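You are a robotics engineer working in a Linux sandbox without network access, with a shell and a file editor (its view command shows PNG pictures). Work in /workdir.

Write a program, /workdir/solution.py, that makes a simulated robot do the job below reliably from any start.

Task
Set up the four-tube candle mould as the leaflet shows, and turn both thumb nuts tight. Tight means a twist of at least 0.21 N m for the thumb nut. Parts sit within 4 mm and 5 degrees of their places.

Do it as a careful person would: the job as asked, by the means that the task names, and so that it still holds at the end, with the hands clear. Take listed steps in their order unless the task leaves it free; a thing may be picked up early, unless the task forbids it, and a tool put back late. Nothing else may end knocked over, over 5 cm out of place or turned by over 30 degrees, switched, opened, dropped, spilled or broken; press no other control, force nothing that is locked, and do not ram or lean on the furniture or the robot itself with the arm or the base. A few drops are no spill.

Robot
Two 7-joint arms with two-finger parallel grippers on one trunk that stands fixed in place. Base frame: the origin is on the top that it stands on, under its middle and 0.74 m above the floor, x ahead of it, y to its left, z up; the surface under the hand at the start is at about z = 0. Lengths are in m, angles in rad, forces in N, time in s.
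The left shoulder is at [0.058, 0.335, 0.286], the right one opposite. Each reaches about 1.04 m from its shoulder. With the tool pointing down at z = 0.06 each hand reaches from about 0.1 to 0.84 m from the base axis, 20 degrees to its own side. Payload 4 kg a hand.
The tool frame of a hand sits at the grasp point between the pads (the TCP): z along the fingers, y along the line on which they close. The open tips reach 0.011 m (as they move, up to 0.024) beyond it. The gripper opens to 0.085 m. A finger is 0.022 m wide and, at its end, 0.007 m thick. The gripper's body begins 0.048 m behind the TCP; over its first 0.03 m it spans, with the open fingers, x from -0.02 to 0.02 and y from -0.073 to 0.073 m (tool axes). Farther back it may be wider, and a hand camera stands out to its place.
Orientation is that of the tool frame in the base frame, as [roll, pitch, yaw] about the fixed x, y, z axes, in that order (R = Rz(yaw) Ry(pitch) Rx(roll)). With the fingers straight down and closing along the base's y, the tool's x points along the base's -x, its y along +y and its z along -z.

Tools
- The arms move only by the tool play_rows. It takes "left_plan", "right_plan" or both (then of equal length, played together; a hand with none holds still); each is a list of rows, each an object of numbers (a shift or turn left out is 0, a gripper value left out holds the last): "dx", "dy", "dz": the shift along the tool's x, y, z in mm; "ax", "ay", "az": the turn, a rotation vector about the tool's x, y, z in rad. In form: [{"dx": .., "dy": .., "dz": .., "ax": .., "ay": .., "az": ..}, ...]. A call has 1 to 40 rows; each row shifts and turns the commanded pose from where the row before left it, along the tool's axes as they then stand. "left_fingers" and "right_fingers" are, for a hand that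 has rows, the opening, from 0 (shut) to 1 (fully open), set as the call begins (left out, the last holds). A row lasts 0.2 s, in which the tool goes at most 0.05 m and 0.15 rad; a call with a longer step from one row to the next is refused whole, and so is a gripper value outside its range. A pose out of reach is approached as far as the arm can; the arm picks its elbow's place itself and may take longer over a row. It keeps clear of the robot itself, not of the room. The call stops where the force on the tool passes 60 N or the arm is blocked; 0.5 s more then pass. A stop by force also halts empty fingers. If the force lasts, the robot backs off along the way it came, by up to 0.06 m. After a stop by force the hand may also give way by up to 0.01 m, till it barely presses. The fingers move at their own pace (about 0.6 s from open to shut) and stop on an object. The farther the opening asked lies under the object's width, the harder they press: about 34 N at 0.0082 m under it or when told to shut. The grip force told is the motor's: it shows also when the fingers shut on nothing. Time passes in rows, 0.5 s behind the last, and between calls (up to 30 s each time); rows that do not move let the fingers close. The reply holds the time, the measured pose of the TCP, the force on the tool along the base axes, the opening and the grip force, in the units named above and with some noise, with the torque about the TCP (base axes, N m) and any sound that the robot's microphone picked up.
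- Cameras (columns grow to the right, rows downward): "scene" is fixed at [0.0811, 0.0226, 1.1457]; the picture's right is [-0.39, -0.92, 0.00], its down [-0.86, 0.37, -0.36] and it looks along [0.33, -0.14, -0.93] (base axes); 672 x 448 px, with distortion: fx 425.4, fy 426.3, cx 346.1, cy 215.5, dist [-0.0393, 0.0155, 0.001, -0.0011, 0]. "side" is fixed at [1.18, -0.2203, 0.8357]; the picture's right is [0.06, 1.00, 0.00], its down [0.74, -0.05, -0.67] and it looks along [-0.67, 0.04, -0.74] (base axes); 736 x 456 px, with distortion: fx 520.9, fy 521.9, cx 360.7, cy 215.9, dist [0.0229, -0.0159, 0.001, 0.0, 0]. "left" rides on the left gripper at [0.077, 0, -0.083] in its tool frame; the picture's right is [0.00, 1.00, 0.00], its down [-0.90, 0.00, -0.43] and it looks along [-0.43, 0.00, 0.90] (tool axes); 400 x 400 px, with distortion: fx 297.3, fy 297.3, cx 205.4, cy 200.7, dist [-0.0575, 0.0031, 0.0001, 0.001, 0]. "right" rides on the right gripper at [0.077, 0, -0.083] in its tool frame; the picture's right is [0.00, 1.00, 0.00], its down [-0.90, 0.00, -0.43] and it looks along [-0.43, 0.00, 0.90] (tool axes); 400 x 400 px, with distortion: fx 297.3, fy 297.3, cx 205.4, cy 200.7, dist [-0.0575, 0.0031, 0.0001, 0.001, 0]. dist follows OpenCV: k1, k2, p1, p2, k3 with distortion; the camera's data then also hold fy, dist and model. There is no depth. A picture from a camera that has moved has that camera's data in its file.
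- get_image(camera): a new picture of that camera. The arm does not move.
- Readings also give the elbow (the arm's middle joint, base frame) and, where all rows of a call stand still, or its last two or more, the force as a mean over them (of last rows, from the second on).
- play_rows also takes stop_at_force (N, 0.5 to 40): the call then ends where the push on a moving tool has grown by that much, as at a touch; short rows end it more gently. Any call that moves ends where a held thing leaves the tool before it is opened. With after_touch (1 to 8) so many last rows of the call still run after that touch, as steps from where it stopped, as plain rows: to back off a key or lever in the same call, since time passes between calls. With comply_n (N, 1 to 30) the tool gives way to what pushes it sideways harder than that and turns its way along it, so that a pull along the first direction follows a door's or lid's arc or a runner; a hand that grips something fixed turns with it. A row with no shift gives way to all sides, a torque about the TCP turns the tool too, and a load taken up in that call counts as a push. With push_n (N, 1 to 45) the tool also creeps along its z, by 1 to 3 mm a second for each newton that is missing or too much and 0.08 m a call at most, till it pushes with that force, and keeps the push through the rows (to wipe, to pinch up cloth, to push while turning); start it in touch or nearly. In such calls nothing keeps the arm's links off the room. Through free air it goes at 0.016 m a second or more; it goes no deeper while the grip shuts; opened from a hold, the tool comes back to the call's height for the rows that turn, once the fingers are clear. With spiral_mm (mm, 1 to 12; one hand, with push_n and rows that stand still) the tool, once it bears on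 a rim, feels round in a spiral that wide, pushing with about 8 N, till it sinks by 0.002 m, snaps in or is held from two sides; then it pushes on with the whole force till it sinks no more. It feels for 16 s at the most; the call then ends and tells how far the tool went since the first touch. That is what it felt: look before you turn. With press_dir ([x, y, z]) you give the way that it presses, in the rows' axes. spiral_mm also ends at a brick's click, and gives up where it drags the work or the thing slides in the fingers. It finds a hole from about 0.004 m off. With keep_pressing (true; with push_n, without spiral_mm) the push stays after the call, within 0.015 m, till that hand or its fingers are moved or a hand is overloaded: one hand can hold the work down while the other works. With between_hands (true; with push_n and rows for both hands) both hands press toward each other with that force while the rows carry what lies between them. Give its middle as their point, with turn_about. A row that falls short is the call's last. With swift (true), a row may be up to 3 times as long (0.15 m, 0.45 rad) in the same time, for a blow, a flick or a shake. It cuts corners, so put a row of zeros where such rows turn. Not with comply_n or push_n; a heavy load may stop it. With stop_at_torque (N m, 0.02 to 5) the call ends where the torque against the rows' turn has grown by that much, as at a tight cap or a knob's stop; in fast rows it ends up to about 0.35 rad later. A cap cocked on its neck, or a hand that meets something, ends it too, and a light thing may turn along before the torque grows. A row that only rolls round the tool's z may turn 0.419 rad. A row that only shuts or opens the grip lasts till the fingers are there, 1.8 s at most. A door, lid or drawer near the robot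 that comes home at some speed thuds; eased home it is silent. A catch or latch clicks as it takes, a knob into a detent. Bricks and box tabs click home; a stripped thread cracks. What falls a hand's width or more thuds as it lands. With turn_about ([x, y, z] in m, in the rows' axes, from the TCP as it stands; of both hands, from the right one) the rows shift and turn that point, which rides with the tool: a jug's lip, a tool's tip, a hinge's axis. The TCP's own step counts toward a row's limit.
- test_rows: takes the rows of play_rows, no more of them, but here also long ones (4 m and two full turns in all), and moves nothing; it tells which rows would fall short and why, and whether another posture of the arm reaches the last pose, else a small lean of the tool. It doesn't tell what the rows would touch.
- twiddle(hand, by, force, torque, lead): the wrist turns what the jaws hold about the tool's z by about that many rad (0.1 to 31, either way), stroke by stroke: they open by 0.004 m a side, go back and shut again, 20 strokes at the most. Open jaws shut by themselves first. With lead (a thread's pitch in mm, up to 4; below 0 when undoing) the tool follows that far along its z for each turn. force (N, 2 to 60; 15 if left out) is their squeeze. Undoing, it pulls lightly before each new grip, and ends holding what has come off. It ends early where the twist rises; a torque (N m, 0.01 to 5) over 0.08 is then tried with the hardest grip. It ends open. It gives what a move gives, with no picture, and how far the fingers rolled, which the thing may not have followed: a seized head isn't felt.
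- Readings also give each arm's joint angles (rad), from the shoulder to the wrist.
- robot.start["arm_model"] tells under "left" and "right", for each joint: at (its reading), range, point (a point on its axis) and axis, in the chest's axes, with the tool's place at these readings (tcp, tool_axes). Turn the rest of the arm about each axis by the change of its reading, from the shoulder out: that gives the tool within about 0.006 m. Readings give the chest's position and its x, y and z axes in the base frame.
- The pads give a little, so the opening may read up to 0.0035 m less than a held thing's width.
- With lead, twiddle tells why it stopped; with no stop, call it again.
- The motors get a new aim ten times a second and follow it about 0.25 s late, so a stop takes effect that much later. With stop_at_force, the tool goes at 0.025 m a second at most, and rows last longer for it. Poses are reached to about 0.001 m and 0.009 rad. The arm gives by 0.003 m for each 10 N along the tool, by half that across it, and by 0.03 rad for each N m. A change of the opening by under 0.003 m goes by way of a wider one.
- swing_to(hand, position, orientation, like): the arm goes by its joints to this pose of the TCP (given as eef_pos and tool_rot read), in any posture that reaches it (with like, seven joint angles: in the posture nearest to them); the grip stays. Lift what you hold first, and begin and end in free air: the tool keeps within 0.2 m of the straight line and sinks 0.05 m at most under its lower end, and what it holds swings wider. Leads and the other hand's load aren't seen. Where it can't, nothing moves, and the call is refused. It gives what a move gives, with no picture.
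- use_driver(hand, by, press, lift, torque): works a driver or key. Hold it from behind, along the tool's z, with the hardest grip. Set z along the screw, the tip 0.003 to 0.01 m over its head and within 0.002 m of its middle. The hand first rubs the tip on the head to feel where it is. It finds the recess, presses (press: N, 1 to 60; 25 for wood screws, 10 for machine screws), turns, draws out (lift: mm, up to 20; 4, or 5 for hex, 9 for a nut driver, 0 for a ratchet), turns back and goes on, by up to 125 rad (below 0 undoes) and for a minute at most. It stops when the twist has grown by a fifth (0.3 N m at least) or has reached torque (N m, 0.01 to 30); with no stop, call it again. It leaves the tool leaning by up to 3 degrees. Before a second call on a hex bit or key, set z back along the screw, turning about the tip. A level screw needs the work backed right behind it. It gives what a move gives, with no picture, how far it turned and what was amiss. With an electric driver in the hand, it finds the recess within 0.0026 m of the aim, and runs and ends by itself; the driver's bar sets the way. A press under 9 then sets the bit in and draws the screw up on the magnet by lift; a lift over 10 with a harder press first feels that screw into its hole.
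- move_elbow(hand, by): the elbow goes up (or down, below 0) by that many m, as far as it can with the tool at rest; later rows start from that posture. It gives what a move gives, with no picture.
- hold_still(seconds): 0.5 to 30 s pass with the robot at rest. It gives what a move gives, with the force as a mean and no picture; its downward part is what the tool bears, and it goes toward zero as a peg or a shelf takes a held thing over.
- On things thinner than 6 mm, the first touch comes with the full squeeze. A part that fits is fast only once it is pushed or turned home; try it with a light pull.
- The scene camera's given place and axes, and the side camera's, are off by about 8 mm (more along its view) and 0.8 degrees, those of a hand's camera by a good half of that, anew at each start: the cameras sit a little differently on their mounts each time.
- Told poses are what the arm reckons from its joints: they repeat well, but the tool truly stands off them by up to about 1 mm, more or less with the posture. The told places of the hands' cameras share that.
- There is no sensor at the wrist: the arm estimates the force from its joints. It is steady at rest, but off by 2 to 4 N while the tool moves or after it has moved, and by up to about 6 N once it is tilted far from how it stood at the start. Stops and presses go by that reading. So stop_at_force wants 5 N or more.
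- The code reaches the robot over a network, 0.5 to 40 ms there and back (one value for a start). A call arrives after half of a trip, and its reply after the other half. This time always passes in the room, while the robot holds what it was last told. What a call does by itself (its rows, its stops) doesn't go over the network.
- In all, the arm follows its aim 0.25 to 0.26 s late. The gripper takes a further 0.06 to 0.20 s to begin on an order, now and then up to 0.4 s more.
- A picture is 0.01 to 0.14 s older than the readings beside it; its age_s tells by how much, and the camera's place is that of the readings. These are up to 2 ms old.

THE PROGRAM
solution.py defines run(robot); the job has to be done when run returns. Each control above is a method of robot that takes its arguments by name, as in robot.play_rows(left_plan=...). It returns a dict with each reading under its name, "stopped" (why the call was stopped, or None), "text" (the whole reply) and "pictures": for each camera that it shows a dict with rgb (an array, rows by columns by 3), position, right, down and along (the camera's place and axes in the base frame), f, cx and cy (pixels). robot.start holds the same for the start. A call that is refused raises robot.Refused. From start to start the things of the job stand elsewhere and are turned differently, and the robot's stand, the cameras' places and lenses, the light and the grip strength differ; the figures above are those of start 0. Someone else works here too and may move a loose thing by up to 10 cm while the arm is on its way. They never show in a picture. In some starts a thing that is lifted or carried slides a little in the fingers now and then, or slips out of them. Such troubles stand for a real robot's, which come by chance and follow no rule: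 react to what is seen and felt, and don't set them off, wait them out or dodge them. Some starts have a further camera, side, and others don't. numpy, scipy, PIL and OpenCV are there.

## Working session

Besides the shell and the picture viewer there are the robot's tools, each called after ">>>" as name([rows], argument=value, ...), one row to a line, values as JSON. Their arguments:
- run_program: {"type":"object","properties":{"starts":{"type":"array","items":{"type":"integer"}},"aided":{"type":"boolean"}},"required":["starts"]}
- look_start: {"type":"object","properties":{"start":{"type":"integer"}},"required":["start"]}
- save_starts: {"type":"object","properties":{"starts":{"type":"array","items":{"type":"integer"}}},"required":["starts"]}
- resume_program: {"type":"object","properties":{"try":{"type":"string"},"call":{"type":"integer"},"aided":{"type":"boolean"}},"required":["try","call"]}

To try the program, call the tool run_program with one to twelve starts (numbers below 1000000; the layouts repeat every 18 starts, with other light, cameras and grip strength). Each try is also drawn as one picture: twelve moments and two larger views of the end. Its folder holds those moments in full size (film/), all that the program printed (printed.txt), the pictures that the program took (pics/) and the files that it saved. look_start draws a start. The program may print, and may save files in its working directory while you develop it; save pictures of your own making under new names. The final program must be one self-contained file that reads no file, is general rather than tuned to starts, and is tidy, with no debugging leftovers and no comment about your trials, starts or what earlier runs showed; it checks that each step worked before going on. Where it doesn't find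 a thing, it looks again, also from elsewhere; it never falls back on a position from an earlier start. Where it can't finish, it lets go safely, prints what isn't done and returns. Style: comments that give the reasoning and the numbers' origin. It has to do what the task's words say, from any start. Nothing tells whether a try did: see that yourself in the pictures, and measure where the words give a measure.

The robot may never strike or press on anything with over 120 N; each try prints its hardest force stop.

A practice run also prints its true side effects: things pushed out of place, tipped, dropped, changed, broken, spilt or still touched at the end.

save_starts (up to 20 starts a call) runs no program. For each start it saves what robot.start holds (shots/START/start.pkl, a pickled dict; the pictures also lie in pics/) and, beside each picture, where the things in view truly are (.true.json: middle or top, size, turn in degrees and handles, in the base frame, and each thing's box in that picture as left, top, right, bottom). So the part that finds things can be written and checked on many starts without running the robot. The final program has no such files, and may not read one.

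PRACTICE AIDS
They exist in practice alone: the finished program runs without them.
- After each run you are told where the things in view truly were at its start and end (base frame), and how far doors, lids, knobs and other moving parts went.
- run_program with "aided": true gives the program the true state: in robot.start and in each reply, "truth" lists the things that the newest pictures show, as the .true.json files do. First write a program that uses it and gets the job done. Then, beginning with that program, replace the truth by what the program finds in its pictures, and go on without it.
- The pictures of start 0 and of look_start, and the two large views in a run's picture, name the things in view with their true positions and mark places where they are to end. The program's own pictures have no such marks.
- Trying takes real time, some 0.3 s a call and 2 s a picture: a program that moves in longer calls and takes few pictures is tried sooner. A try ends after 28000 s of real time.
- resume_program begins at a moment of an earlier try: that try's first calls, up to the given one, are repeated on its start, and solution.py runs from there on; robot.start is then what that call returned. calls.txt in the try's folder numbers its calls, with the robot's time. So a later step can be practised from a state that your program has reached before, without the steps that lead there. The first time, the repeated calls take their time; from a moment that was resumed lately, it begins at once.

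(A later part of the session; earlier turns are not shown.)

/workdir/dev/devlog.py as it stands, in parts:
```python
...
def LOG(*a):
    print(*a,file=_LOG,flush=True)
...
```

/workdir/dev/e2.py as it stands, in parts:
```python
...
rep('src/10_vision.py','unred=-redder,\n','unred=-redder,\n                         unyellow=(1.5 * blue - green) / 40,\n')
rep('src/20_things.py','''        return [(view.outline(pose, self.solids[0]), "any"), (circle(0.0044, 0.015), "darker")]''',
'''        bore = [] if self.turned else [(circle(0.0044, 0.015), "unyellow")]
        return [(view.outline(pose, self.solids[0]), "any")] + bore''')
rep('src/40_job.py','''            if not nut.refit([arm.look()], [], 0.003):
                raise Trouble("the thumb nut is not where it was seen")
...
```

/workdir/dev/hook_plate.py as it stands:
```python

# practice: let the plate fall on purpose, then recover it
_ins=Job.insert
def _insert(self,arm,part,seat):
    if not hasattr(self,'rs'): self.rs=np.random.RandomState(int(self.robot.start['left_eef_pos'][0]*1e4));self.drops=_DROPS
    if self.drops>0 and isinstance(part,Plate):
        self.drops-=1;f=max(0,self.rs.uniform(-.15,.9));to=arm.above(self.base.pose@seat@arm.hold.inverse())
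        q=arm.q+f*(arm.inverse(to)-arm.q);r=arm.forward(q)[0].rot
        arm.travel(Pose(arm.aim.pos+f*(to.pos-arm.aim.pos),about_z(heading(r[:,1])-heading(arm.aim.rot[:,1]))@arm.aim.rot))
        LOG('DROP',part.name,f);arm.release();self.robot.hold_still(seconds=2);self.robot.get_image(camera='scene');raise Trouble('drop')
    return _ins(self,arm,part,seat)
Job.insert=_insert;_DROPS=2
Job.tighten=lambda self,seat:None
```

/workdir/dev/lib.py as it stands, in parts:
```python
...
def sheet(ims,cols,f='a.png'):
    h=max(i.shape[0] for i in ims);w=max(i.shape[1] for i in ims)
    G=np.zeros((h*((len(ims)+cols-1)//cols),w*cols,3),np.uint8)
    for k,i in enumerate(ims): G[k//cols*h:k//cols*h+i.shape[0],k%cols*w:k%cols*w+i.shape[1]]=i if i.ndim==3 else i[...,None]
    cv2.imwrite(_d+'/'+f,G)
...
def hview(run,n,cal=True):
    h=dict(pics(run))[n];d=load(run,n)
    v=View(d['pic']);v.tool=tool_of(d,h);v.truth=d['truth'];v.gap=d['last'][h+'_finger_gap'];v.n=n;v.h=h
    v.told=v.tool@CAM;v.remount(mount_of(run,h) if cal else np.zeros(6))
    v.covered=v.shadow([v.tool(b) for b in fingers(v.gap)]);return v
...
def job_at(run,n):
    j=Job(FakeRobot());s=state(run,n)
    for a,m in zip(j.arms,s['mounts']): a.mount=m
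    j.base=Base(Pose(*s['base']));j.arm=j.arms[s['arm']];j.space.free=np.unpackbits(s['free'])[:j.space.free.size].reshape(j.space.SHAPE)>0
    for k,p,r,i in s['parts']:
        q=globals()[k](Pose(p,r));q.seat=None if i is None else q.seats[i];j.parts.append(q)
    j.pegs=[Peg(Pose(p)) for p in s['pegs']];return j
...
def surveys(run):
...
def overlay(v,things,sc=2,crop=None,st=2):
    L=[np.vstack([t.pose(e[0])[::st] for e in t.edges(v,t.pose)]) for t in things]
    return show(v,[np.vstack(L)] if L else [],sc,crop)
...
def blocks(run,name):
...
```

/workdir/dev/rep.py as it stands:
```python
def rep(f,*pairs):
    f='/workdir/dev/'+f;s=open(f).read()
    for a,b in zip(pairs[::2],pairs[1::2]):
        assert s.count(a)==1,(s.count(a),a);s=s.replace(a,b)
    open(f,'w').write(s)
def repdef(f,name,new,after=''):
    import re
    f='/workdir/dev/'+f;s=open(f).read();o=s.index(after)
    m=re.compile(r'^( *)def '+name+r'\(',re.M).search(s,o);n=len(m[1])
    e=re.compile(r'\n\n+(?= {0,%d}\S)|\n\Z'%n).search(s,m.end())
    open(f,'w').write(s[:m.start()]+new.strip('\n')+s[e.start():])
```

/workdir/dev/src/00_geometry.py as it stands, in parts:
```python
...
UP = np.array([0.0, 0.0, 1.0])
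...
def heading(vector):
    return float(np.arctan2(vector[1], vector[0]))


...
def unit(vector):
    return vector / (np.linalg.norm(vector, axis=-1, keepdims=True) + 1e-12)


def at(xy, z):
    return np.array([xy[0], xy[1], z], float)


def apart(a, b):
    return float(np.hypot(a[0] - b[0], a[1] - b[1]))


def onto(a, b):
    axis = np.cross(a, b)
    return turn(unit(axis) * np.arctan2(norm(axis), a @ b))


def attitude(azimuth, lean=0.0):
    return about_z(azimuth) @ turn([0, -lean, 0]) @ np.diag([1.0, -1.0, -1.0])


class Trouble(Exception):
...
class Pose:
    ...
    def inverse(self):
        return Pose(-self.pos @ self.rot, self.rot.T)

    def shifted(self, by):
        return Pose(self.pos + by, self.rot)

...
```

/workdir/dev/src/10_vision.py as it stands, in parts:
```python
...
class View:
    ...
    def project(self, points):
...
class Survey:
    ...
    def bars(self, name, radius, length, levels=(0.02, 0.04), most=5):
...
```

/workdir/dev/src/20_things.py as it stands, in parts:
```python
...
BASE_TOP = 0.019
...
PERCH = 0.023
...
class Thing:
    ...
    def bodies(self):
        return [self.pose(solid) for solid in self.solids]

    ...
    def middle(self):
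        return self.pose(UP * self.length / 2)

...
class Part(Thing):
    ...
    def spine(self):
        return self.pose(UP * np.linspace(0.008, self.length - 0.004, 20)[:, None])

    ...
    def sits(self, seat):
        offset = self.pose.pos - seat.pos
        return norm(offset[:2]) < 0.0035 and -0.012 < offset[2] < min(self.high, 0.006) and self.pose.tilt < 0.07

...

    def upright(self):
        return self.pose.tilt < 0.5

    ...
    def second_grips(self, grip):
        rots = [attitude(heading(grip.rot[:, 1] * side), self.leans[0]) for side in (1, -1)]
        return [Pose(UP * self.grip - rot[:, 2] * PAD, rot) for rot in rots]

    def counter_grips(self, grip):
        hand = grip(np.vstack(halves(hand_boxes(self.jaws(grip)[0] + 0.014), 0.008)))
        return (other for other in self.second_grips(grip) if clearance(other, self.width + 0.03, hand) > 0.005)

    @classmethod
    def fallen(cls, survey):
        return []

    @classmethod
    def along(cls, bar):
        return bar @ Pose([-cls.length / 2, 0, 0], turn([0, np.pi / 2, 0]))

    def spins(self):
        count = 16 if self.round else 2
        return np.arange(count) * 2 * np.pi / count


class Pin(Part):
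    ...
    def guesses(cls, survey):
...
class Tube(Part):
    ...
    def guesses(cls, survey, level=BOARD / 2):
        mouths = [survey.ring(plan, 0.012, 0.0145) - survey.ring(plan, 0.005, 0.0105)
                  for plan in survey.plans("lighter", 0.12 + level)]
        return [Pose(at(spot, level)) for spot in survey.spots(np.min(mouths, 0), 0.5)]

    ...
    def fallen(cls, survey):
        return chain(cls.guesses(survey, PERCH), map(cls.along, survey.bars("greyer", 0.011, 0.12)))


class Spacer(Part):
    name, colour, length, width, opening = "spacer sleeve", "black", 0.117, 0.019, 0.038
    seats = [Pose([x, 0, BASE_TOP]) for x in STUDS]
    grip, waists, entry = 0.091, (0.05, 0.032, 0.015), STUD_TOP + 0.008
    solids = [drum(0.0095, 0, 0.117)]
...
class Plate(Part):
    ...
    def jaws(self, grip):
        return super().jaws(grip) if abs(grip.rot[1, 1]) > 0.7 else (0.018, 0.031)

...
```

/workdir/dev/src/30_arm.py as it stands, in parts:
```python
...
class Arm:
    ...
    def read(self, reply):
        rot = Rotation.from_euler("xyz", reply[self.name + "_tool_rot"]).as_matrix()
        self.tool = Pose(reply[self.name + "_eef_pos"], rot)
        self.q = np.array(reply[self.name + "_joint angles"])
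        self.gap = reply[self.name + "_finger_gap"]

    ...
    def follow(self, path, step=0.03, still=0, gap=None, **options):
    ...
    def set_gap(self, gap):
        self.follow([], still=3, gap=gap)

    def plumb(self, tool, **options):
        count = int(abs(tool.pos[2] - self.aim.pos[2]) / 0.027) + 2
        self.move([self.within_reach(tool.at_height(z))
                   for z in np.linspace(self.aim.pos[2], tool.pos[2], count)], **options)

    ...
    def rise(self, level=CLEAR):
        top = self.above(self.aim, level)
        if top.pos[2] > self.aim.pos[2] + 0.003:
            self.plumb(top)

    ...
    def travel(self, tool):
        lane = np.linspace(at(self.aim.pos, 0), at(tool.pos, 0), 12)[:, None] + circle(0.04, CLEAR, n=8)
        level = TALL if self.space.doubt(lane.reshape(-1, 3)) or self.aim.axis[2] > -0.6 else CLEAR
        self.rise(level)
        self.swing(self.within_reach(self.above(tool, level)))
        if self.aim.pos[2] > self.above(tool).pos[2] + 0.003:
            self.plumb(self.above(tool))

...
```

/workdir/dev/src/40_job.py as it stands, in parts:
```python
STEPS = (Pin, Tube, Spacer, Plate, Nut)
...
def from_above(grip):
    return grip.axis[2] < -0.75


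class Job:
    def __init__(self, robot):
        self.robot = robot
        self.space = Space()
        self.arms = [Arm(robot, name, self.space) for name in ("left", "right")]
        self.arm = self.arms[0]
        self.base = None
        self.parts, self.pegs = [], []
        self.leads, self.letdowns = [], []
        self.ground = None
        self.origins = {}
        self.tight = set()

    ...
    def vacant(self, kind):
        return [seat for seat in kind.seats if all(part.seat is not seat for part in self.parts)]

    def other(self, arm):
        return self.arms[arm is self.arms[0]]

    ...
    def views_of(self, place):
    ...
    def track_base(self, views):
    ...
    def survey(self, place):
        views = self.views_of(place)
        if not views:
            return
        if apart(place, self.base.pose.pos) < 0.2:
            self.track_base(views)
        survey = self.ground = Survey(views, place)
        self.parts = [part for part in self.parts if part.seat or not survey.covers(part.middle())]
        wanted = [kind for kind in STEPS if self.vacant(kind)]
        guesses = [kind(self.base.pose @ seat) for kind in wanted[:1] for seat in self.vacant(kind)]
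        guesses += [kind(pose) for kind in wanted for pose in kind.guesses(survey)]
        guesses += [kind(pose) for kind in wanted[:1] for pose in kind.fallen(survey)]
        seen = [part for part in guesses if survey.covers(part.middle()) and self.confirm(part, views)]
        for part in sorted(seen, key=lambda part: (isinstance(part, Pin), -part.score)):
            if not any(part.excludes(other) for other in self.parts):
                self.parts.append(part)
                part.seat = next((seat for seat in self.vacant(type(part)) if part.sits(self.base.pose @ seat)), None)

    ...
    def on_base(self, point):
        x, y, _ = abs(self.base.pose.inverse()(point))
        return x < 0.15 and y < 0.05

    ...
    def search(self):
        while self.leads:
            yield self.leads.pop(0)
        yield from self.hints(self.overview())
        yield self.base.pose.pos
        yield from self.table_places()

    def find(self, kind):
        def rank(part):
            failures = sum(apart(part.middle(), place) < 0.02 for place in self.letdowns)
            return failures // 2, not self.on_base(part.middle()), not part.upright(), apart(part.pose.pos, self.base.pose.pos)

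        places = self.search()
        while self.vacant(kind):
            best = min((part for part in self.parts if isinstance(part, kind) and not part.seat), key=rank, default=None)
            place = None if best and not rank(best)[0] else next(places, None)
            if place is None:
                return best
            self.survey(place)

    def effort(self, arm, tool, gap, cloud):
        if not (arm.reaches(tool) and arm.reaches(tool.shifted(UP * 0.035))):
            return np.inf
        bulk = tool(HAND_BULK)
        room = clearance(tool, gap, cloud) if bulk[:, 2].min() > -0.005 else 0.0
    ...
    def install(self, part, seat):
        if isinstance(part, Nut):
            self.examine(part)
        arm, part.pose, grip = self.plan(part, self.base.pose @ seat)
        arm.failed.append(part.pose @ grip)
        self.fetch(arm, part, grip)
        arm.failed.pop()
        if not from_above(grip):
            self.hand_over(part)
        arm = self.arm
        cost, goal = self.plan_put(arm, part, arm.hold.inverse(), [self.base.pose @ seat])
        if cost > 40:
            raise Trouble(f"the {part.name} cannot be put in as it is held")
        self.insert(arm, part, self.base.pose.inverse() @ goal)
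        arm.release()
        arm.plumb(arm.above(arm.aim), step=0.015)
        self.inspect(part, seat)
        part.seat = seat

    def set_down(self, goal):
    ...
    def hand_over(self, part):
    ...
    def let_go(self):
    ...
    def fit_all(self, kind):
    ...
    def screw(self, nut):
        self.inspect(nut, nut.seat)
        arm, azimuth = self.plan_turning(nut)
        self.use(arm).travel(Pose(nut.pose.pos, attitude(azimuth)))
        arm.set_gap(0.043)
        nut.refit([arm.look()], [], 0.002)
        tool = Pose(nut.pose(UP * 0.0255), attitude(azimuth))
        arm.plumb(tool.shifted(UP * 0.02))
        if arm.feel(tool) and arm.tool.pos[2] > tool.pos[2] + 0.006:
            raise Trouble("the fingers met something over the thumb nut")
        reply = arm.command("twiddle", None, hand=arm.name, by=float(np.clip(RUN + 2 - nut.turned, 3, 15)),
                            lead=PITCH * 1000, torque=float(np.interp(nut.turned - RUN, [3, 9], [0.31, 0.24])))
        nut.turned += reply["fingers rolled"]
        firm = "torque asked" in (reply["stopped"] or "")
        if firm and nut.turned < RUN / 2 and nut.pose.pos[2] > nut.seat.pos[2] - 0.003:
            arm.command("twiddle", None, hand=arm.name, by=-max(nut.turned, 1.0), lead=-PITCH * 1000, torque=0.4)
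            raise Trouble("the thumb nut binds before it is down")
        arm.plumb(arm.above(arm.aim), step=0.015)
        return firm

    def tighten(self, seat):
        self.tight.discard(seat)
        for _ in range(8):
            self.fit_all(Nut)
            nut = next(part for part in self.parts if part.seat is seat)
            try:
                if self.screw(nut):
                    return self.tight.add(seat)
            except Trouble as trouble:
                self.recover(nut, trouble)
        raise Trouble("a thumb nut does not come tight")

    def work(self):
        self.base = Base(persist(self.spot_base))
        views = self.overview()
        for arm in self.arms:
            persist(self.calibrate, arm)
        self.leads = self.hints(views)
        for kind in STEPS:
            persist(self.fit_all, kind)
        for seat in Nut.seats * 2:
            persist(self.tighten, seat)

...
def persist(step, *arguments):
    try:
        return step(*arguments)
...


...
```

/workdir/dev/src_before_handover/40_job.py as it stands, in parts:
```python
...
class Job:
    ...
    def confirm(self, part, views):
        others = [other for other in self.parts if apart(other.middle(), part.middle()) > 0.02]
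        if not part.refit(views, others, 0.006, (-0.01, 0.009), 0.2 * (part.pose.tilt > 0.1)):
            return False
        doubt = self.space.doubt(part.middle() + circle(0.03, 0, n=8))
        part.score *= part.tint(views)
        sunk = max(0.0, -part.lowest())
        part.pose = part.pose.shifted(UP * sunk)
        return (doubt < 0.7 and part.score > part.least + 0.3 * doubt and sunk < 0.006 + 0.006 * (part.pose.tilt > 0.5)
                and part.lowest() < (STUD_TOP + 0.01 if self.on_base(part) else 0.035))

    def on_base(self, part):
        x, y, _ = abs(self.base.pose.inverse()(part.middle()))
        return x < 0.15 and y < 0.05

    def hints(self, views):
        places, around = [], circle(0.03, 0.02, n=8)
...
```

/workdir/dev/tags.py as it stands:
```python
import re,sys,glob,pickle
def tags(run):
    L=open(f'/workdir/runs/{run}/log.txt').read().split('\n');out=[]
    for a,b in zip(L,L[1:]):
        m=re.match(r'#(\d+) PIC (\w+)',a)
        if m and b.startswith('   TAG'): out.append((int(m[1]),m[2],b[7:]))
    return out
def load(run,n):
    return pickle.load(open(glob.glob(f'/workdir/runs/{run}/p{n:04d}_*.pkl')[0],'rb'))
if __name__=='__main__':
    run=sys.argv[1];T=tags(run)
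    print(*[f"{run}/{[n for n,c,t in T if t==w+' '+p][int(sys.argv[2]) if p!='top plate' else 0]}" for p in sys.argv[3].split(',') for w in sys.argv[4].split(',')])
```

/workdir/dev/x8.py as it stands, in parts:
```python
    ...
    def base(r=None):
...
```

View /workdir/dev/a.png

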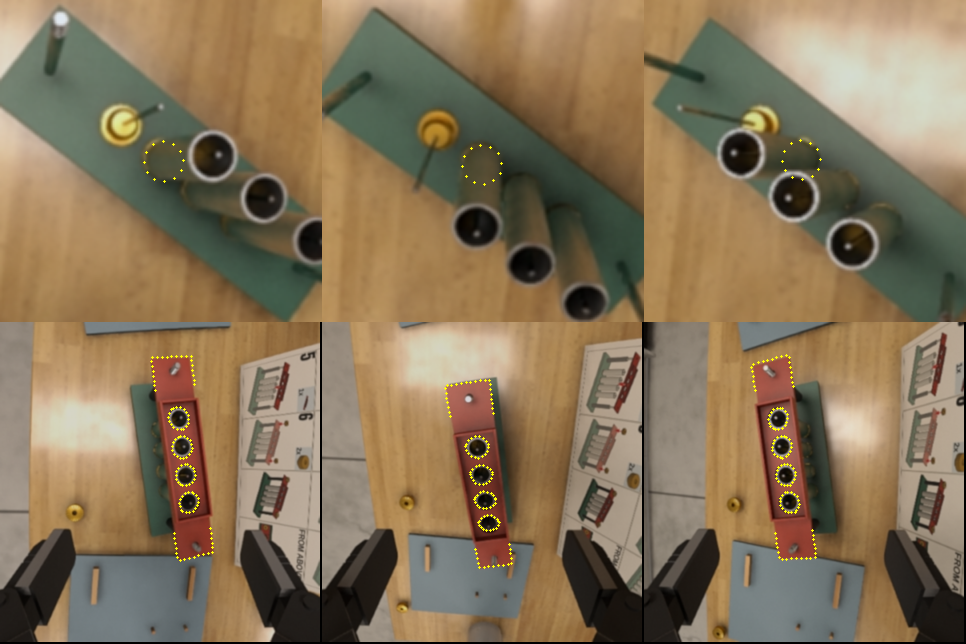

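```bash
cd /workdir/dev; export OMP_NUM_THREADS=1; python - <<'E'
from lib import *
for run,n in (('022_start303',354),('022_start308',1341),('024_start314',233)):
    v=hview(run,n);print([(t['name'],t['centre'],t['tilt']) for t in v.truth if 'plate' in t['name'] or 'base' in t['name']])
E
./sg 022_start303 350 375; cat devlog2.py
```

```text
[('mould base', [0.435, -0.01, 0.082], 0), ('top plate', [0.436, -0.011, 0.148], 2)]
[('mould base', [0.448, 0.001, 0.082], 0), ('top plate', [0.449, 0.0, 0.148], 2)]
[('mould base', [0.547, 0.044, 0.082], 0), ('top plate', [0.326, 0.171, 0.03], 0)]
#350 [629] l {f: 0.778, n: 3} p [435.4 -10.4 152.7] g 66.7 0.2
#351 [631] l {n: 7} p [435.1 -10. 219.7] g 66.7 0.1
>> inspect top plate 
#352 [633] swing l {} p [456.5 78.6 346.3] g 66.7 0.1
#353 [635] l {f: 1.0, n: 3} p [456.5 78.5 346.3] g 85.3 0.1
#355 [637] swing l {} p [477.3 -49.3 353.8] g 85.3 0.0
#357 [640] swing l {} p [349. -40.4 347.] g 85.3 0.2
 FIT track_base mould base q 0.94 at [435.4 -10.5 0.] d [0.8 -0.2 0.] tilt 0.0 err [0.4 -0.5 0.] ttilt 0.0 dyaw -0.17
!! TROUBLE inspect the top plate does not sit in its place
!! TROUBLE install the top plate does not sit in its place
>> recover top plate 
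>> let_go
#359 [641] l {f: 1.0, n: 3} p [349.3 -40.3 346.9] g 85.3 0.1
>> survey [0.435 -0.01 0.15]
#360 [645] swing l {} p [456.6 78.2 346.7] g 85.3 0.0
#362 [647] swing l {} p [478.2 -49.1 353.6] g 85.3 0.0
#364 [650] swing l {} p [349.4 -40.5 346.8] g 85.3 0.1
 FIT track_base mould base q 0.60 at [435. -10.2 0.] d [-0.4 0.3 0.] tilt 0.0 err [-0. -0.2 0.] ttilt 0.0 dyaw -0.21
<< survey cpu 0.6 
>> install top plate 
>> plan top plate 
<< plan cpu 0.0 (left, pick tilt 0.00 yaw -0.59 h 0.016)
>> fetch left top plate 
#366 [652] swing l {} p [434.8 -10. 218.4] g 85.3 0.1
#367 [654] l {f: 0.847, n: 3} p [434.7 -10. 218.6] g 72.5 0.0
 FIT fetch top plate q 0.85 at [434.8 -10.2 141.1] d [0. -0. 0.] tilt 0.0 err [-1.2 0.8 2.1] ttilt 2.0 dyaw 0.06
#369 [655] l {n: 3} p [435. -10.2 185.2] g 72.5 0.1
 FIT fetch top plate q 0.80 at [435.4 -10.9 141.1] d [0.6 -0.7 -0.] tilt 0.0 err [-0.6 0.1 2.1] ttilt 2.0 dyaw 0.14
#371 [656] l {n: 2} p [435. -10.3 185.8] g 72.5 0.1
#372 [658] l {sf: 7, n: 6} p [435.4 -11.1 156.7] g 72.5 0.0
#373 [659] l {f: 0.0, n: 3} p [435.4 -10.6 155.9] g 52.1 20.4
#374 [660] l {n: 1} p [435.5 -10.6 156.] g 52.1 20.6
#375 [661] l {n: 5} p [434.9 -11.1 182.1] g 52.1 21.3

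# ---- development wrappers (never part of the final file) ----
_NAMES={'tube':'mould tube'}
_TRUTH=[None]
def _near(thing):
    T=[t for t in (_TR[-1][2].get('truth') or []) if t['name']==_NAMES.get(thing.name,thing.name)] if _TR else []
    if not T: return ''
    m=thing.middle() if thing.name!='mould base' else thing.pose(UP*.082)
    t=min(T,key=lambda t:norm(np.array(t['centre'])-m))
    s='err %s ttilt %.1f'%(np.round((m-t['centre'])*1e3,1),t['tilt'])
    if thing.name=='thumb nut': s+=' z %.0f yaw %.0f'%(t['centre'][2]*1e3,t['yaw'])
    if not thing.round: s+=' dyaw %.2f'%np.degrees(wrap(thing.pose.yaw-np.radians(t['yaw']),np.pi))
    return s
_refit=Thing.refit
def _refit2(self,views,*a,**k):
    import sys as _s
    p=self.pose;r=_refit(self,views,*a,**k)
    if r or _s._getframe(1).f_code.co_name!='confirm' or _s._getframe(2).f_code.co_name=='inspect': LOG('   FIT',_s._getframe(1).f_code.co_name,self.name,'q %.2f'%self.score,'at',np.round(self.pose.pos*1e3,1),'d',np.round((self.pose.pos-p.pos)*1e3,1),'tilt %.1f'%np.degrees(self.pose.tilt),_near(self))
    return r
Thing.refit=_refit2
def _wrap(cls,name,after=None):
    f=getattr(cls,name)
    def g(self,*a,**k):
        LOG('>>',name,*[getattr(x,'name','') if not isinstance(x,np.ndarray) else np.round(x,3) for x in a]);t=_tm.process_time()
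        try: r=f(self,*a,**k)
        except Trouble as e: LOG('!! TROUBLE',name,e);raise
        if after: LOG('<<',name,'cpu %.1f'%(_tm.process_time()-t),after(self,r,*a))
        return r
    setattr(cls,name,g)
def _state(job):
    return dict(lens=[(a.lens.pos,a.lens.rot) for a in job.arms],mounts=[a.mount for a in job.arms],base=(job.base.pose.pos,job.base.pose.rot),arm=job.arms.index(job.arm),free=np.packbits(job.space.free),
        parts=[(type(p).__name__,p.pose.pos,p.pose.rot,p.seats.index(p.seat) if p.seat else None) for p in job.parts],pegs=[p.pose.pos for p in job.pegs])
def _save(job):
    _pk.dump(_state(job),open('s%04d.pkl'%job.robot._n,'wb'));return ''
_wrap(Job,'calibrate',lambda s,r,a:(np.round(a.mount*1e3,1),_near(s.base),_save(s)))
_wrap(Job,'survey',lambda s,r,*a:_save(s)+''.join('\n      %s %s tilt %.0f q %.2f %s'%(p.name,np.round(p.pose.pos*1e3),np.degrees(p.pose.tilt),getattr(p,'score',0),_near(p)) for p in s.parts if not p.seat))
_wrap(Job,'plan',lambda s,r,*a:r and (r[0].name,'pick tilt %.2f yaw %.2f h %.3f'%(np.pi-(r[1]@r[2]).tilt,(r[1]@r[2]).yaw,r[2].pos[2])))
_wrap(Job,'install',lambda s,r,*a:_save(s))
_wrap(Job,'hints',lambda s,r,*a:np.round(r,2).tolist())
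for _n in('fetch','insert','set_down','hand_over','examine','recover','inspect','tighten','screw','let_go'): _wrap(Job,_n)
```

```bash
cd /workdir/dev; export OMP_NUM_THREADS=1; cp -r src src_024; python - <<'E'
from rep import *
rep('src/20_things.py','else (0.018, 0.031)','else (0.0084, 0.028)',
'''    def upright(self):
''','''    def hides(self, other):
        x, _, z = other.seat.pos - self.seat.pos
        return z < 0 and abs(x) < self.solids[0][:, 0].max()

    def upright(self):
''',
'''    @classmethod
    def along(cls, bar):
''','''    @classmethod
    def knocked(cls, survey, foot):
        return []

    @classmethod
    def along(cls, bar):
''',
'''map(cls.along, survey.bars("greyer", 0.011, 0.12)))
''','''map(cls.along, survey.bars("greyer", 0.011, 0.12)))

    @classmethod
    def knocked(cls, survey, foot):
        mouths = [pose(UP * cls.length) for pose in cls.guesses(survey, BASE_TOP) if 0.01 < apart(pose.pos, foot) < 0.07]
        return [Pose(mouth, onto(UP, unit(mouth - at(foot, 0.012)))) @ Pose(-UP * cls.length) for mouth in mouths]
''')
rep('src/40_job.py','''        guesses += [kind(pose) for kind in wanted[:1] for pose in kind.fallen(survey)]
''','''        guesses += [kind(pose) for kind in wanted[:1] for pose in kind.fallen(survey)]
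        guesses += [kind(pose) for kind in wanted[:1] for seat in self.vacant(kind) for pose in kind.knocked(survey, self.base.pose(seat.pos))]
''')
E
cat > t61.py <<'E'
from lib import *
import lib
ims=[]
for run in ('024_start314','024_start315'):
  for p,N in [x for x in surveys(run) if x[1][0]>330][:4]:
    j=job_at(run,N[0]);V=[hview(run,n) for n in N];T=[t for t in V[0].truth if t['name']=='mould tube']
    if apart(p,j.base.pose.pos)>.2 or not any(t['tilt']>4 for t in T): continue
    j.parts=[q for q in j.parts if q.seat and not(type(q) is Tube and not any(apart(t['centre'],q.pose.pos)<.004 for t in T))];j.views_of=lambda p:V;log=[];ad=j.confirm
    def confirm(part,views):
        part.score=-1;r=ad(part,views);log.append(part);return r
    j.confirm=confirm;j.survey(p)
    print(run,N,[(t['centre'],t['tilt']) for t in T if t['tilt']>2])
    for q in log:
        if type(q) is Tube and q.score>.4 and not any(apart(o.pose.pos,q.pose.pos)<.005 for o in j.parts if o.seat and type(o) is Tube): print('  ',np.round(q.middle()*1e3),round(np.degrees(q.pose.tilt)),round(float(q.score),2),q in j.parts)
    ims+=[overlay(v,[q for q in j.parts if not q.seat],1.2,(v.project(j.base.pose(UP*.1)),120)) for v in V]
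sheet(ims[:12],3)
E
python t61.py
```

```text
024_start314 [361, 363, 365] [([0.588, 0.029, 0.083], 24)]
   [540.  51.  84.] 8 0.53 False
   [577.   8.  84.] 11 0.89 False
024_start314 [458, 460, 462] [([0.589, 0.03, 0.083], 25)]
   [ 292. -205.   60.] 0 0.71 False
   [ 426. -259.   13.] 90 0.56 False
024_start315 [373, 375, 377] [([0.456, -0.077, 0.084], 12), ([0.393, -0.142, 0.014], 90), ([0.481, -0.096, 0.084], 7)]
   [ 292. -199.   60.] 0 0.86 False
   [ 392. -142.   13.] 90 0.48 False
   [ 390. -182.   16.] 90 0.45 False
   [ 392. -141.   13.] 90 0.49 False
   [ 392. -141.   13.] 90 0.46 False
   [ 391. -142.   14.] 89 0.52 True
   [387. -95.  36.] 71 0.43 False
024_start315 [386, 388, 390] [([0.456, -0.077, 0.084], 12), ([0.393, -0.142, 0.014], 90), ([0.481, -0.096, 0.084], 7)]
   [ 293. -198.   60.] 0 0.85 False
   [ 396. -133.   36.] 90 0.4 False
```

View /workdir/dev/a.png

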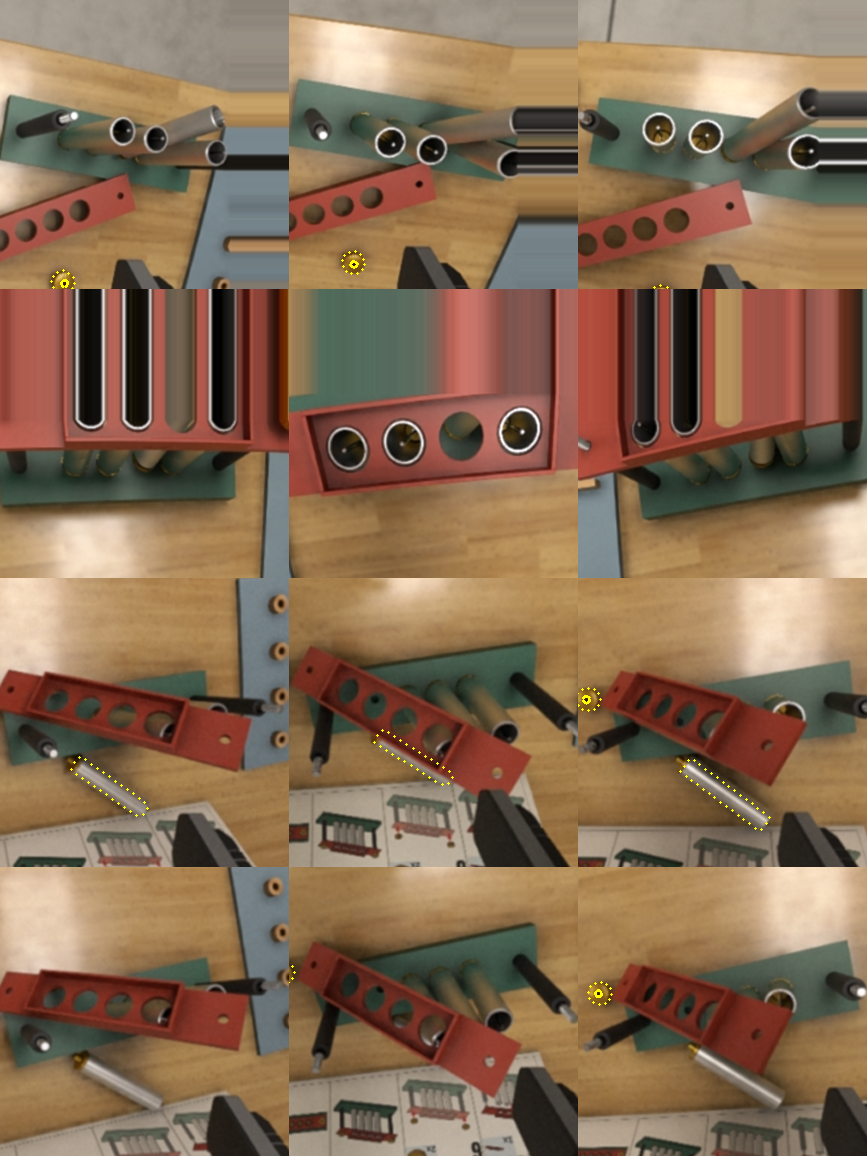

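```bash
cd /workdir/dev; export OMP_NUM_THREADS=1; cp src_024/*.py src/; python - <<'E'
from rep import *
rep('src/20_things.py','else (0.018, 0.031)','else (0.0084, 0.028)',
'''    def upright(self):
''','''    def hides(self, other):
        x, _, z = other.seat.pos - self.seat.pos
        return z < 0 and abs(x) < self.solids[0][:, 0].max()

    def upright(self):
''',
'''    def fallen(cls, survey):
        return []
''','''    def fallen(cls, survey, places):
        return []
''',
'''    def fallen(cls, survey):
        return chain(cls.guesses(survey, PERCH), map(cls.along, survey.bars("greyer", 0.011, 0.12)))
''','''    def fallen(cls, survey, places):
        for pose in cls.guesses(survey, PERCH):
            yield pose
            mouth = pose(UP * cls.length)
            for place in places:
                if 0.01 < apart(mouth, place.pos) < 0.07:
                    yield Pose(mouth, onto(UP, unit(mouth - at(place.pos, 0.012)))) @ Pose(-UP * cls.length)
        yield from map(cls.along, survey.bars("greyer", 0.011, 0.12))
''',
'''    def fallen(cls, survey):
        return chain(cls.guesses(survey, PERCH), map(cls.along, survey.bars("black"''','''    def fallen(cls, survey, places):
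        return chain(cls.guesses(survey, PERCH), map(cls.along, survey.bars("black"''',
'''    def fallen(cls, survey):
        for bar, roll''','''    def fallen(cls, survey, places):
        for bar, roll''',
'''    def fallen(cls, survey):
        for z in''','''    def fallen(cls, survey, places):
        for z in''')
rep('src/40_job.py','''        self.leads, self.letdowns = [], []
''','''        self.leads, self.doubts = [], []
        self.attempts = {kind: [] for kind in STEPS}
''',
'''    def other(self, arm):
''','''    def wanted(self):
        return [kind for kind in STEPS if self.vacant(kind)]

    def other(self, arm):
''',
'''        wanted = [kind for kind in STEPS if self.vacant(kind)]
        guesses = [kind(self.base.pose @ seat) for kind in wanted[:1] for seat in self.vacant(kind)]
        guesses += [kind(pose) for kind in wanted for pose in kind.guesses(survey)]
        guesses += [kind(pose) for kind in wanted[:1] for pose in kind.fallen(survey)]
''','''        guesses = [kind(pose) for kind in self.wanted() for pose in kind.guesses(survey)]
        for kind in self.wanted()[:1]:
            places = [self.base.pose @ seat for seat in self.vacant(kind)]
            guesses += map(kind, chain(places, kind.fallen(survey, places)))
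''',
'''        if not from_above(grip):
            self.hand_over(part)
''','''        if not from_above(grip):
            self.hand_over(part)
        if self.doubts:
            raise Trouble(f"the {part.name} has to wait till the mould is checked")
''',
'''        self.inspect(part, seat)
        part.seat = seat
''','''        if not self.inspect(part, seat):
            raise Trouble(f"the {part.name} does not sit in its place")
        part.seat = seat
''',
'''        self.inspect(nut, nut.seat)
''','''        if not self.inspect(nut, nut.seat):
            raise Trouble("the thumb nut does not sit on its stud")
''',
'''            self.fit_all(Nut)
''','''            self.assemble()
''',
'''        for kind in STEPS:
            persist(self.fit_all, kind)
''','''        persist(self.assemble)
''')
repdef('src/40_job.py','find','''
    def find(self, kind):
        def rank(part):
            failures = sum(apart(part.middle(), place) < 0.02 for place in self.attempts[kind])
            return failures // 2, not self.on_base(part.middle()), not part.upright(), apart(part.pose.pos, self.base.pose.pos)

        places = self.search()
        while self.vacant(kind):
            best = min((part for part in self.parts if isinstance(part, kind) and not part.seat), key=rank, default=None)
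            place = None if best and not rank(best)[0] else next(places, None)
            if place is not None:
                self.survey(place)
            elif best:
                return best
            else:
                raise Trouble(f"no {kind.name} is to be seen")
''')
repdef('src/40_job.py','inspect','''
    def in_place(self, part, seat, views):
        part.pose = self.base.pose @ seat
        return self.confirm(part, views) and part.sits(self.base.pose @ seat)

    def inspect(self, part, seat):
        views = self.views_of(self.base.pose(seat.pos / 2))
        self.track_base(views)
        return self.in_place(part, seat, views)
''')
repdef('src/40_job.py','forget','''
    def forget(self, *parts):
        self.parts = [part for part in self.parts if part not in parts]

    def review(self):
        views = self.views_of(self.base.pose.pos)
        self.track_base(views)
        seated = [part for part in self.parts if part.seat]
        self.doubts = [part for part in seated if not any(other.hides(part) for other in seated)
                       and not self.in_place(part, part.seat, views) and not self.inspect(part, part.seat)]
        if self.doubts and not any(self.on_base(part.middle()) for part in self.parts if not part.seat):
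            self.forget(*self.doubts)
            self.survey(self.base.pose.pos)
            if not all(self.vacant(type(part)) ...
''')
E
grep -n "def recover" -A32 src/40_job.py
```

```text
439:    def recover(self, part, trouble):
440-        print(f"Looking again: {trouble}.")
441-        self.let_go()
442-        self.forget(part)
443-        self.survey(part.middle())
444-        if apart(part.middle(), self.base.pose.pos) > 0.2:
445-            self.survey(self.base.pose.pos)
446-
447-    def fit_all(self, kind):
448-        self.letdowns = []
449-        for _ in range(len(kind.seats) + 5):
450-            part = self.find(kind)
451-            if not self.vacant(kind):
452-                return
453-            if part is None:
454-                raise Trouble(f"no {kind.name} is to be seen")
455-            self.letdowns.append(part.middle())
456-            try:
457-                seat = min(self.vacant(kind), key=lambda seat: apart(self.base.pose(seat.pos), part.pose.pos)
458-                           * (1 if self.on_base(part.middle()) else -1))
459-                self.install(part, seat)
460-            except Trouble as trouble:
461-                self.recover(part, trouble)
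462-        if self.vacant(kind):
463-            raise Trouble(f"too many attempts at a {kind.name}")
464-
465-    def plan_turning(self, nut):
466-        def cost(option):
467-            arm, azimuth = option
468-            sweep = [Pose(nut.pose(UP * 0.02), attitude(azimuth - angle)) for angle in np.linspace(0, np.pi, 7)]
469-            doubt = max(self.space.doubt(tool(HAND_BULK)) for tool in sweep)
470-            stretch = max(0.0, norm(arm.wrist(sweep[0])) - 0.67)
471-            first, last = arm.inverse(sweep[0]), arm.inverse(sweep[-1])
```

```bash
cd /workdir/dev; export OMP_NUM_THREADS=1; python - <<'E'
from rep import *
repdef('src/40_job.py','review','''
    def review(self):
        for _ in range(2):
            views = self.views_of(self.base.pose.pos)
            self.track_base(views)
            seated = [part for part in self.parts if part.seat]
            doubts = [part for part in seated if not any(other.covers(part) for other in seated)
                      and not self.in_place(part, part.seat, views) and not self.inspect(part, part.seat)]
            strays = [part for part in self.parts if not part.seat and type(part) in self.wanted()[:1]]
            self.cluttered = bool(doubts) and any(self.on_base(np.vstack(part.bodies())) for part in strays)
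            if self.cluttered or not doubts:
                return
            self.forget(*doubts)
            self.survey(self.base.pose.pos)
''')
repdef('src/40_job.py','recover','''
    def recover(self, part, trouble):
        print(f"Looking again: {trouble}.")
        self.let_go()
        self.forget(part)
        self.survey(part.middle())
        if apart(part.middle(), self.base.pose.pos) > 0.2:
            self.survey(self.base.pose.pos)
        self.review()
''')
repdef('src/40_job.py','fit_all','''
    def assemble(self):
        self.attempts = {kind: [] for kind in STEPS}
        while self.wanted():
            kind = self.wanted()[0]
            part = self.find(kind)
            if part is None:
                continue
            if len(self.attempts[kind]) >= len(kind.seats) + 7:
                raise Trouble(f"too many attempts at a {kind.name}")
            self.attempts[kind].append(part.middle())
            choose = min if self.on_base(part.pose.pos) or self.on_base(part.middle()) else max
            seat = choose(self.vacant(kind), key=lambda seat: apart(self.base.pose(seat.pos), part.pose.pos))
            try:
                self.install(part, seat)
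            except Trouble as trouble:
                self.recover(part, trouble)
''')
repdef('src/40_job.py','on_base','''
    def on_base(self, points):
        return (abs(self.base.pose.inverse()(points))[..., :2] < (0.15, 0.05)).all(-1).any()
''')
rep('src/40_job.py','''        self.leads, self.doubts = [], []
        self.attempts = {kind: [] for kind in STEPS}
''','''        self.leads, self.attempts = [], {}
        self.cluttered = False
''','        if self.doubts:\n','        if self.cluttered:\n',
'self.on_base(part.pose.pos) or self.on_base(part.middle()) else','self.on_base(part.spine()) else')
repdef('src/20_things.py','hides','''
    def covers(self, other):
        x, _, z = self.seat.pos - other.seat.pos
        return z > 0 and abs(x) < sum(part.solids[0][:, 0].max() for part in (self, other))
''')
E
grep -n "fit_all\|letdowns\|\.inspect(\|fallen(" *.py | grep -v "^t[0-9]\.py" | cut -c1-140; cat hook_drop.py; cat t24.py | head -40
```

```text
hook_drop.py:15:        try: self.fit_all(kind)
t45.py:16:    try: j.inspect(q,seat);ok=1

# practice: let things fall on purpose, then recover them
_fetch=Job.fetch;_ins=Job.insert
def _drop_work(self):
    T=[t for t in self.robot.start['truth'] if t['name']=='mould base'][0]['centre']
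    self.rs=np.random.RandomState(int(T[0]*1e3+self.robot.start['left_eef_pos'][0]*1e4))
    self.base = Base(self.spot_base())
    views = self.overview()
    for arm in self.arms: self.calibrate(arm)
    self.leads = self.hints(views)
    for kind,keep,drops in _PLAN:
        kind.seats=kind.seats[:keep]
    for kind,keep,drops in _PLAN:
        self.drops=drops
        try: self.fit_all(kind)
        except Trouble as e: print('GAVE UP',e);kind.seats=[p.seat for p in self.parts if type(p) is kind and p.seat]
    self.arm.park()
def _insert(self,arm,part,seat):
    if self.drops>0 and self.origins[type(part)][-1].tilt<.5:
        self.drops-=1;f=self.rs.uniform(.1,.9);to=arm.above(self.base.pose@seat@arm.hold.inverse())
        arm.travel(Pose(arm.aim.pos+f*(to.pos-arm.aim.pos),to.rot if f>.5 else arm.aim.rot))
        LOG('DROP',part.name,f);arm.release();self.robot.hold_still(seconds=2);raise Trouble('drop')
    return _ins(self,arm,part,seat)
Job.work=_drop_work;Job.insert=_insert
_PLAN=[(Pin,2,2),(Tube,1,1),(Spacer,2,1),(Plate,0,0),(Nut,2,3)]
_find=Job.find
def _find2(self,kind):
    L=[p for p in self.parts if type(p) is kind and not p.seat and not p.upright()]
    return L[0] if L else _find(self,kind)
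Job.find=_find2
# offline: plan every part of every layout
from lib import *
import time
def truth_of(s):
    T={}
    for f in glob.glob(f'../shots/{s}/pics/*.true.json'):
        for t in json.load(open(f))['things']: T[t['name'],tuple(t['centre'])]=t
    return list(T.values())
def job_of(s):
    r=FakeRobot();r.start=pickle.load(open(f'../shots/{s}/start.pkl','rb'));j=Job(r);T=truth_of(s);j.space.free[:]=True
    for t in T:
        if t['name']=='mould base': j.base=Base(tpose(t))
        elif t['name'] in KIND: j.parts.append(KIND[t['name']](tpose(t)))
        elif t['name']=='mould leaflet':
            L=tpose(t).inverse()(j.space.cells);j.space.free&=~((abs(L[...,0])<t['size'][0]/2)&(abs(L[...,1])<t['size'][1]/2)&(L[...,2]<.265))
    return j
if __name__=='__main__':
  for s in map(int,sys.argv[1:]):
    j=job_of(s);o=[];t0=time.time()
    for kind in STEPS:
        for part in sorted([p for p in j.parts if type(p) is kind],key=lambda p:apart(p.pose.pos,j.base.pose.pos)):
            seat=max(j.vacant(kind),key=lambda seat:apart(j.base.pose(seat.pos),part.pose.pos))
            plan=j.plan(part,j.base.pose@seat)
            if j.plan_put(plan[0],part,plan[2],[j.base.pose@seat])[0]>20: plan=None
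            if plan: j.arm=plan[0]
            o.append(kind.__name__[0]+(plan[0].name[0]+'%d'%round(10*(np.pi-(plan[1]@plan[2]).tilt)) if plan else '--'))
            part.seat=seat;part.pose=j.base.pose@seat
            if kind is Nut: o[-1]+=j.plan_turning(part)[0].name[0]
    print(s,*o,'%.0fs'%(time.time()-t0))
```

```bash
cd /workdir/dev; export OMP_NUM_THREADS=1; python - <<'E'
from rep import *
repdef('src/40_job.py','on_base','''
    def on_base(self, part):
        points = self.base.pose.inverse()(np.vstack(part.bodies()))
        return (abs(points[:, :2]) < (0.145, 0.045)).all(1).any()
''')
s=open('src/40_job.py').read()
s=s.replace('self.on_base(part.middle())','self.on_base(part)').replace('self.on_base(part.spine())','self.on_base(part)').replace('any(self.on_base(np.vstack(part.bodies())) for part in strays)','any(map(self.on_base, strays))')
open('src/40_job.py','w').write(s)
rep('t45.py',"    try: j.inspect(q,seat);ok=1\n    except Trouble: ok=0\n","    ok=int(j.inspect(q,seat))\n")
E
grep -n "on_base" src/*.py
```

```text
src/40_job.py:150:                and part.lowest() < (STUD_TOP + 0.01 if self.on_base(part) else 0.035))
src/40_job.py:152:    def on_base(self, part):
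src/40_job.py:176:            return failures // 2, not self.on_base(part), not part.upright(), apart(part.pose.pos, self.base.pose.pos)
src/40_job.py:208:            if (goal.tilt < 0.1 or not spin) and (arm.reaches(top) or not self.on_base(goal.pos)):
src/40_job.py:270:        if part.pose.tilt < 0.1 and part.length > 0.1 and 0.005 < part.lowest() < 0.015 and not self.on_base(part):
src/40_job.py:436:            self.cluttered = bool(doubts) and any(map(self.on_base, strays))
src/40_job.py:461:            choose = min if self.on_base(part) else max
```

```bash
cd /workdir/dev; export OMP_NUM_THREADS=1; python - <<'E'
from rep import *
rep('src/40_job.py','or not self.on_base(goal.pos))','or apart(goal.pos, self.base.pose.pos) > 0.13)')
E
cat > hook_knock.py <<'E'

# practice: knock a seated pin and a seated tube aside, then recover them
_inst=Job.install
def _install(self,part,seat):
    if not hasattr(self,'knocks'): self.knocks={Tube:Pin,Spacer:Tube};self.rk=np.random.RandomState(int(self.robot.start['left_eef_pos'][1]*1e4))
    K=self.knocks.get(type(part))
    if K and len(self.vacant(type(part)))<=2:
        del self.knocks[type(part)];S=[p for p in self.parts if p.seat]
        C=[p for p in S if type(p) is K and not any(o.covers(p) for o in S)];v=C[self.rk.randint(len(C))]
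        d=self.base.pose.rot[:,1];d=d*np.sign(d@(np.array([.3,-.15,0])-self.base.pose.pos));arm=self.arm
        top=(self.base.pose@v.seat)(UP*v.length)
        tool=min((Pose(top-d*.04+UP*.008,attitude(heading(d)+a)) for a in (0,np.pi)),key=arm.strain)
        arm.travel(tool);arm.set_gap(0);arm.plumb(tool);far=self.rk.uniform(.035,.055);LOG('KNOCK',v.name,far)
        arm.follow([tool.shifted(d*(.04-.011-v.width/2+far))],step=.005);arm.follow([tool]);arm.rise();raise Trouble('knock')
    return _inst(self,part,seat)
Job.install=_install
E
python t24.py 0 5 | tail; ./build hook_plate.py hook_knock.py; python - <<'E'
from lib import *
# offline smoke test of the review
run='024_start314';N=[b for b in blocks(run,'inspect')][9][:3];j=job_at(run,N[0]+6);V=[hview(run,n) for n in N];j.views_of=lambda p:V
print([p.name for p in j.parts if p.seat]);j.review();print(len([p.name for p in j.parts if p.seat]),j.cluttered)
p,N=next(x for x in surveys(run) if x[1][0]==361);V=[hview(run,n) for n in N];j.review();print([p.name for p in j.parts if p.seat],j.cluttered)
E
```

```text
0 Pr2 Pr2 Pr2 Pr3 Tr2 Tr3 Tr2 Tr4 Sr2 Sr2 Pr0 Nr0l Nl0l 2s
5 Pr2 Pr2 Pr3 Pr2 Tr2 Tr2 Tr4 Tr2 Sr2 Sr2 Pr0 Nr0l Nr0l 2s
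['spacer sleeve', 'spacer sleeve', 'tube', 'tube', 'tube', 'tube', 'wick pin', 'wick pin', 'wick pin', 'wick pin']
10 False
['spacer sleeve', 'spacer sleeve', 'tube', 'tube', 'tube', 'wick pin', 'wick pin', 'wick pin'] False
```

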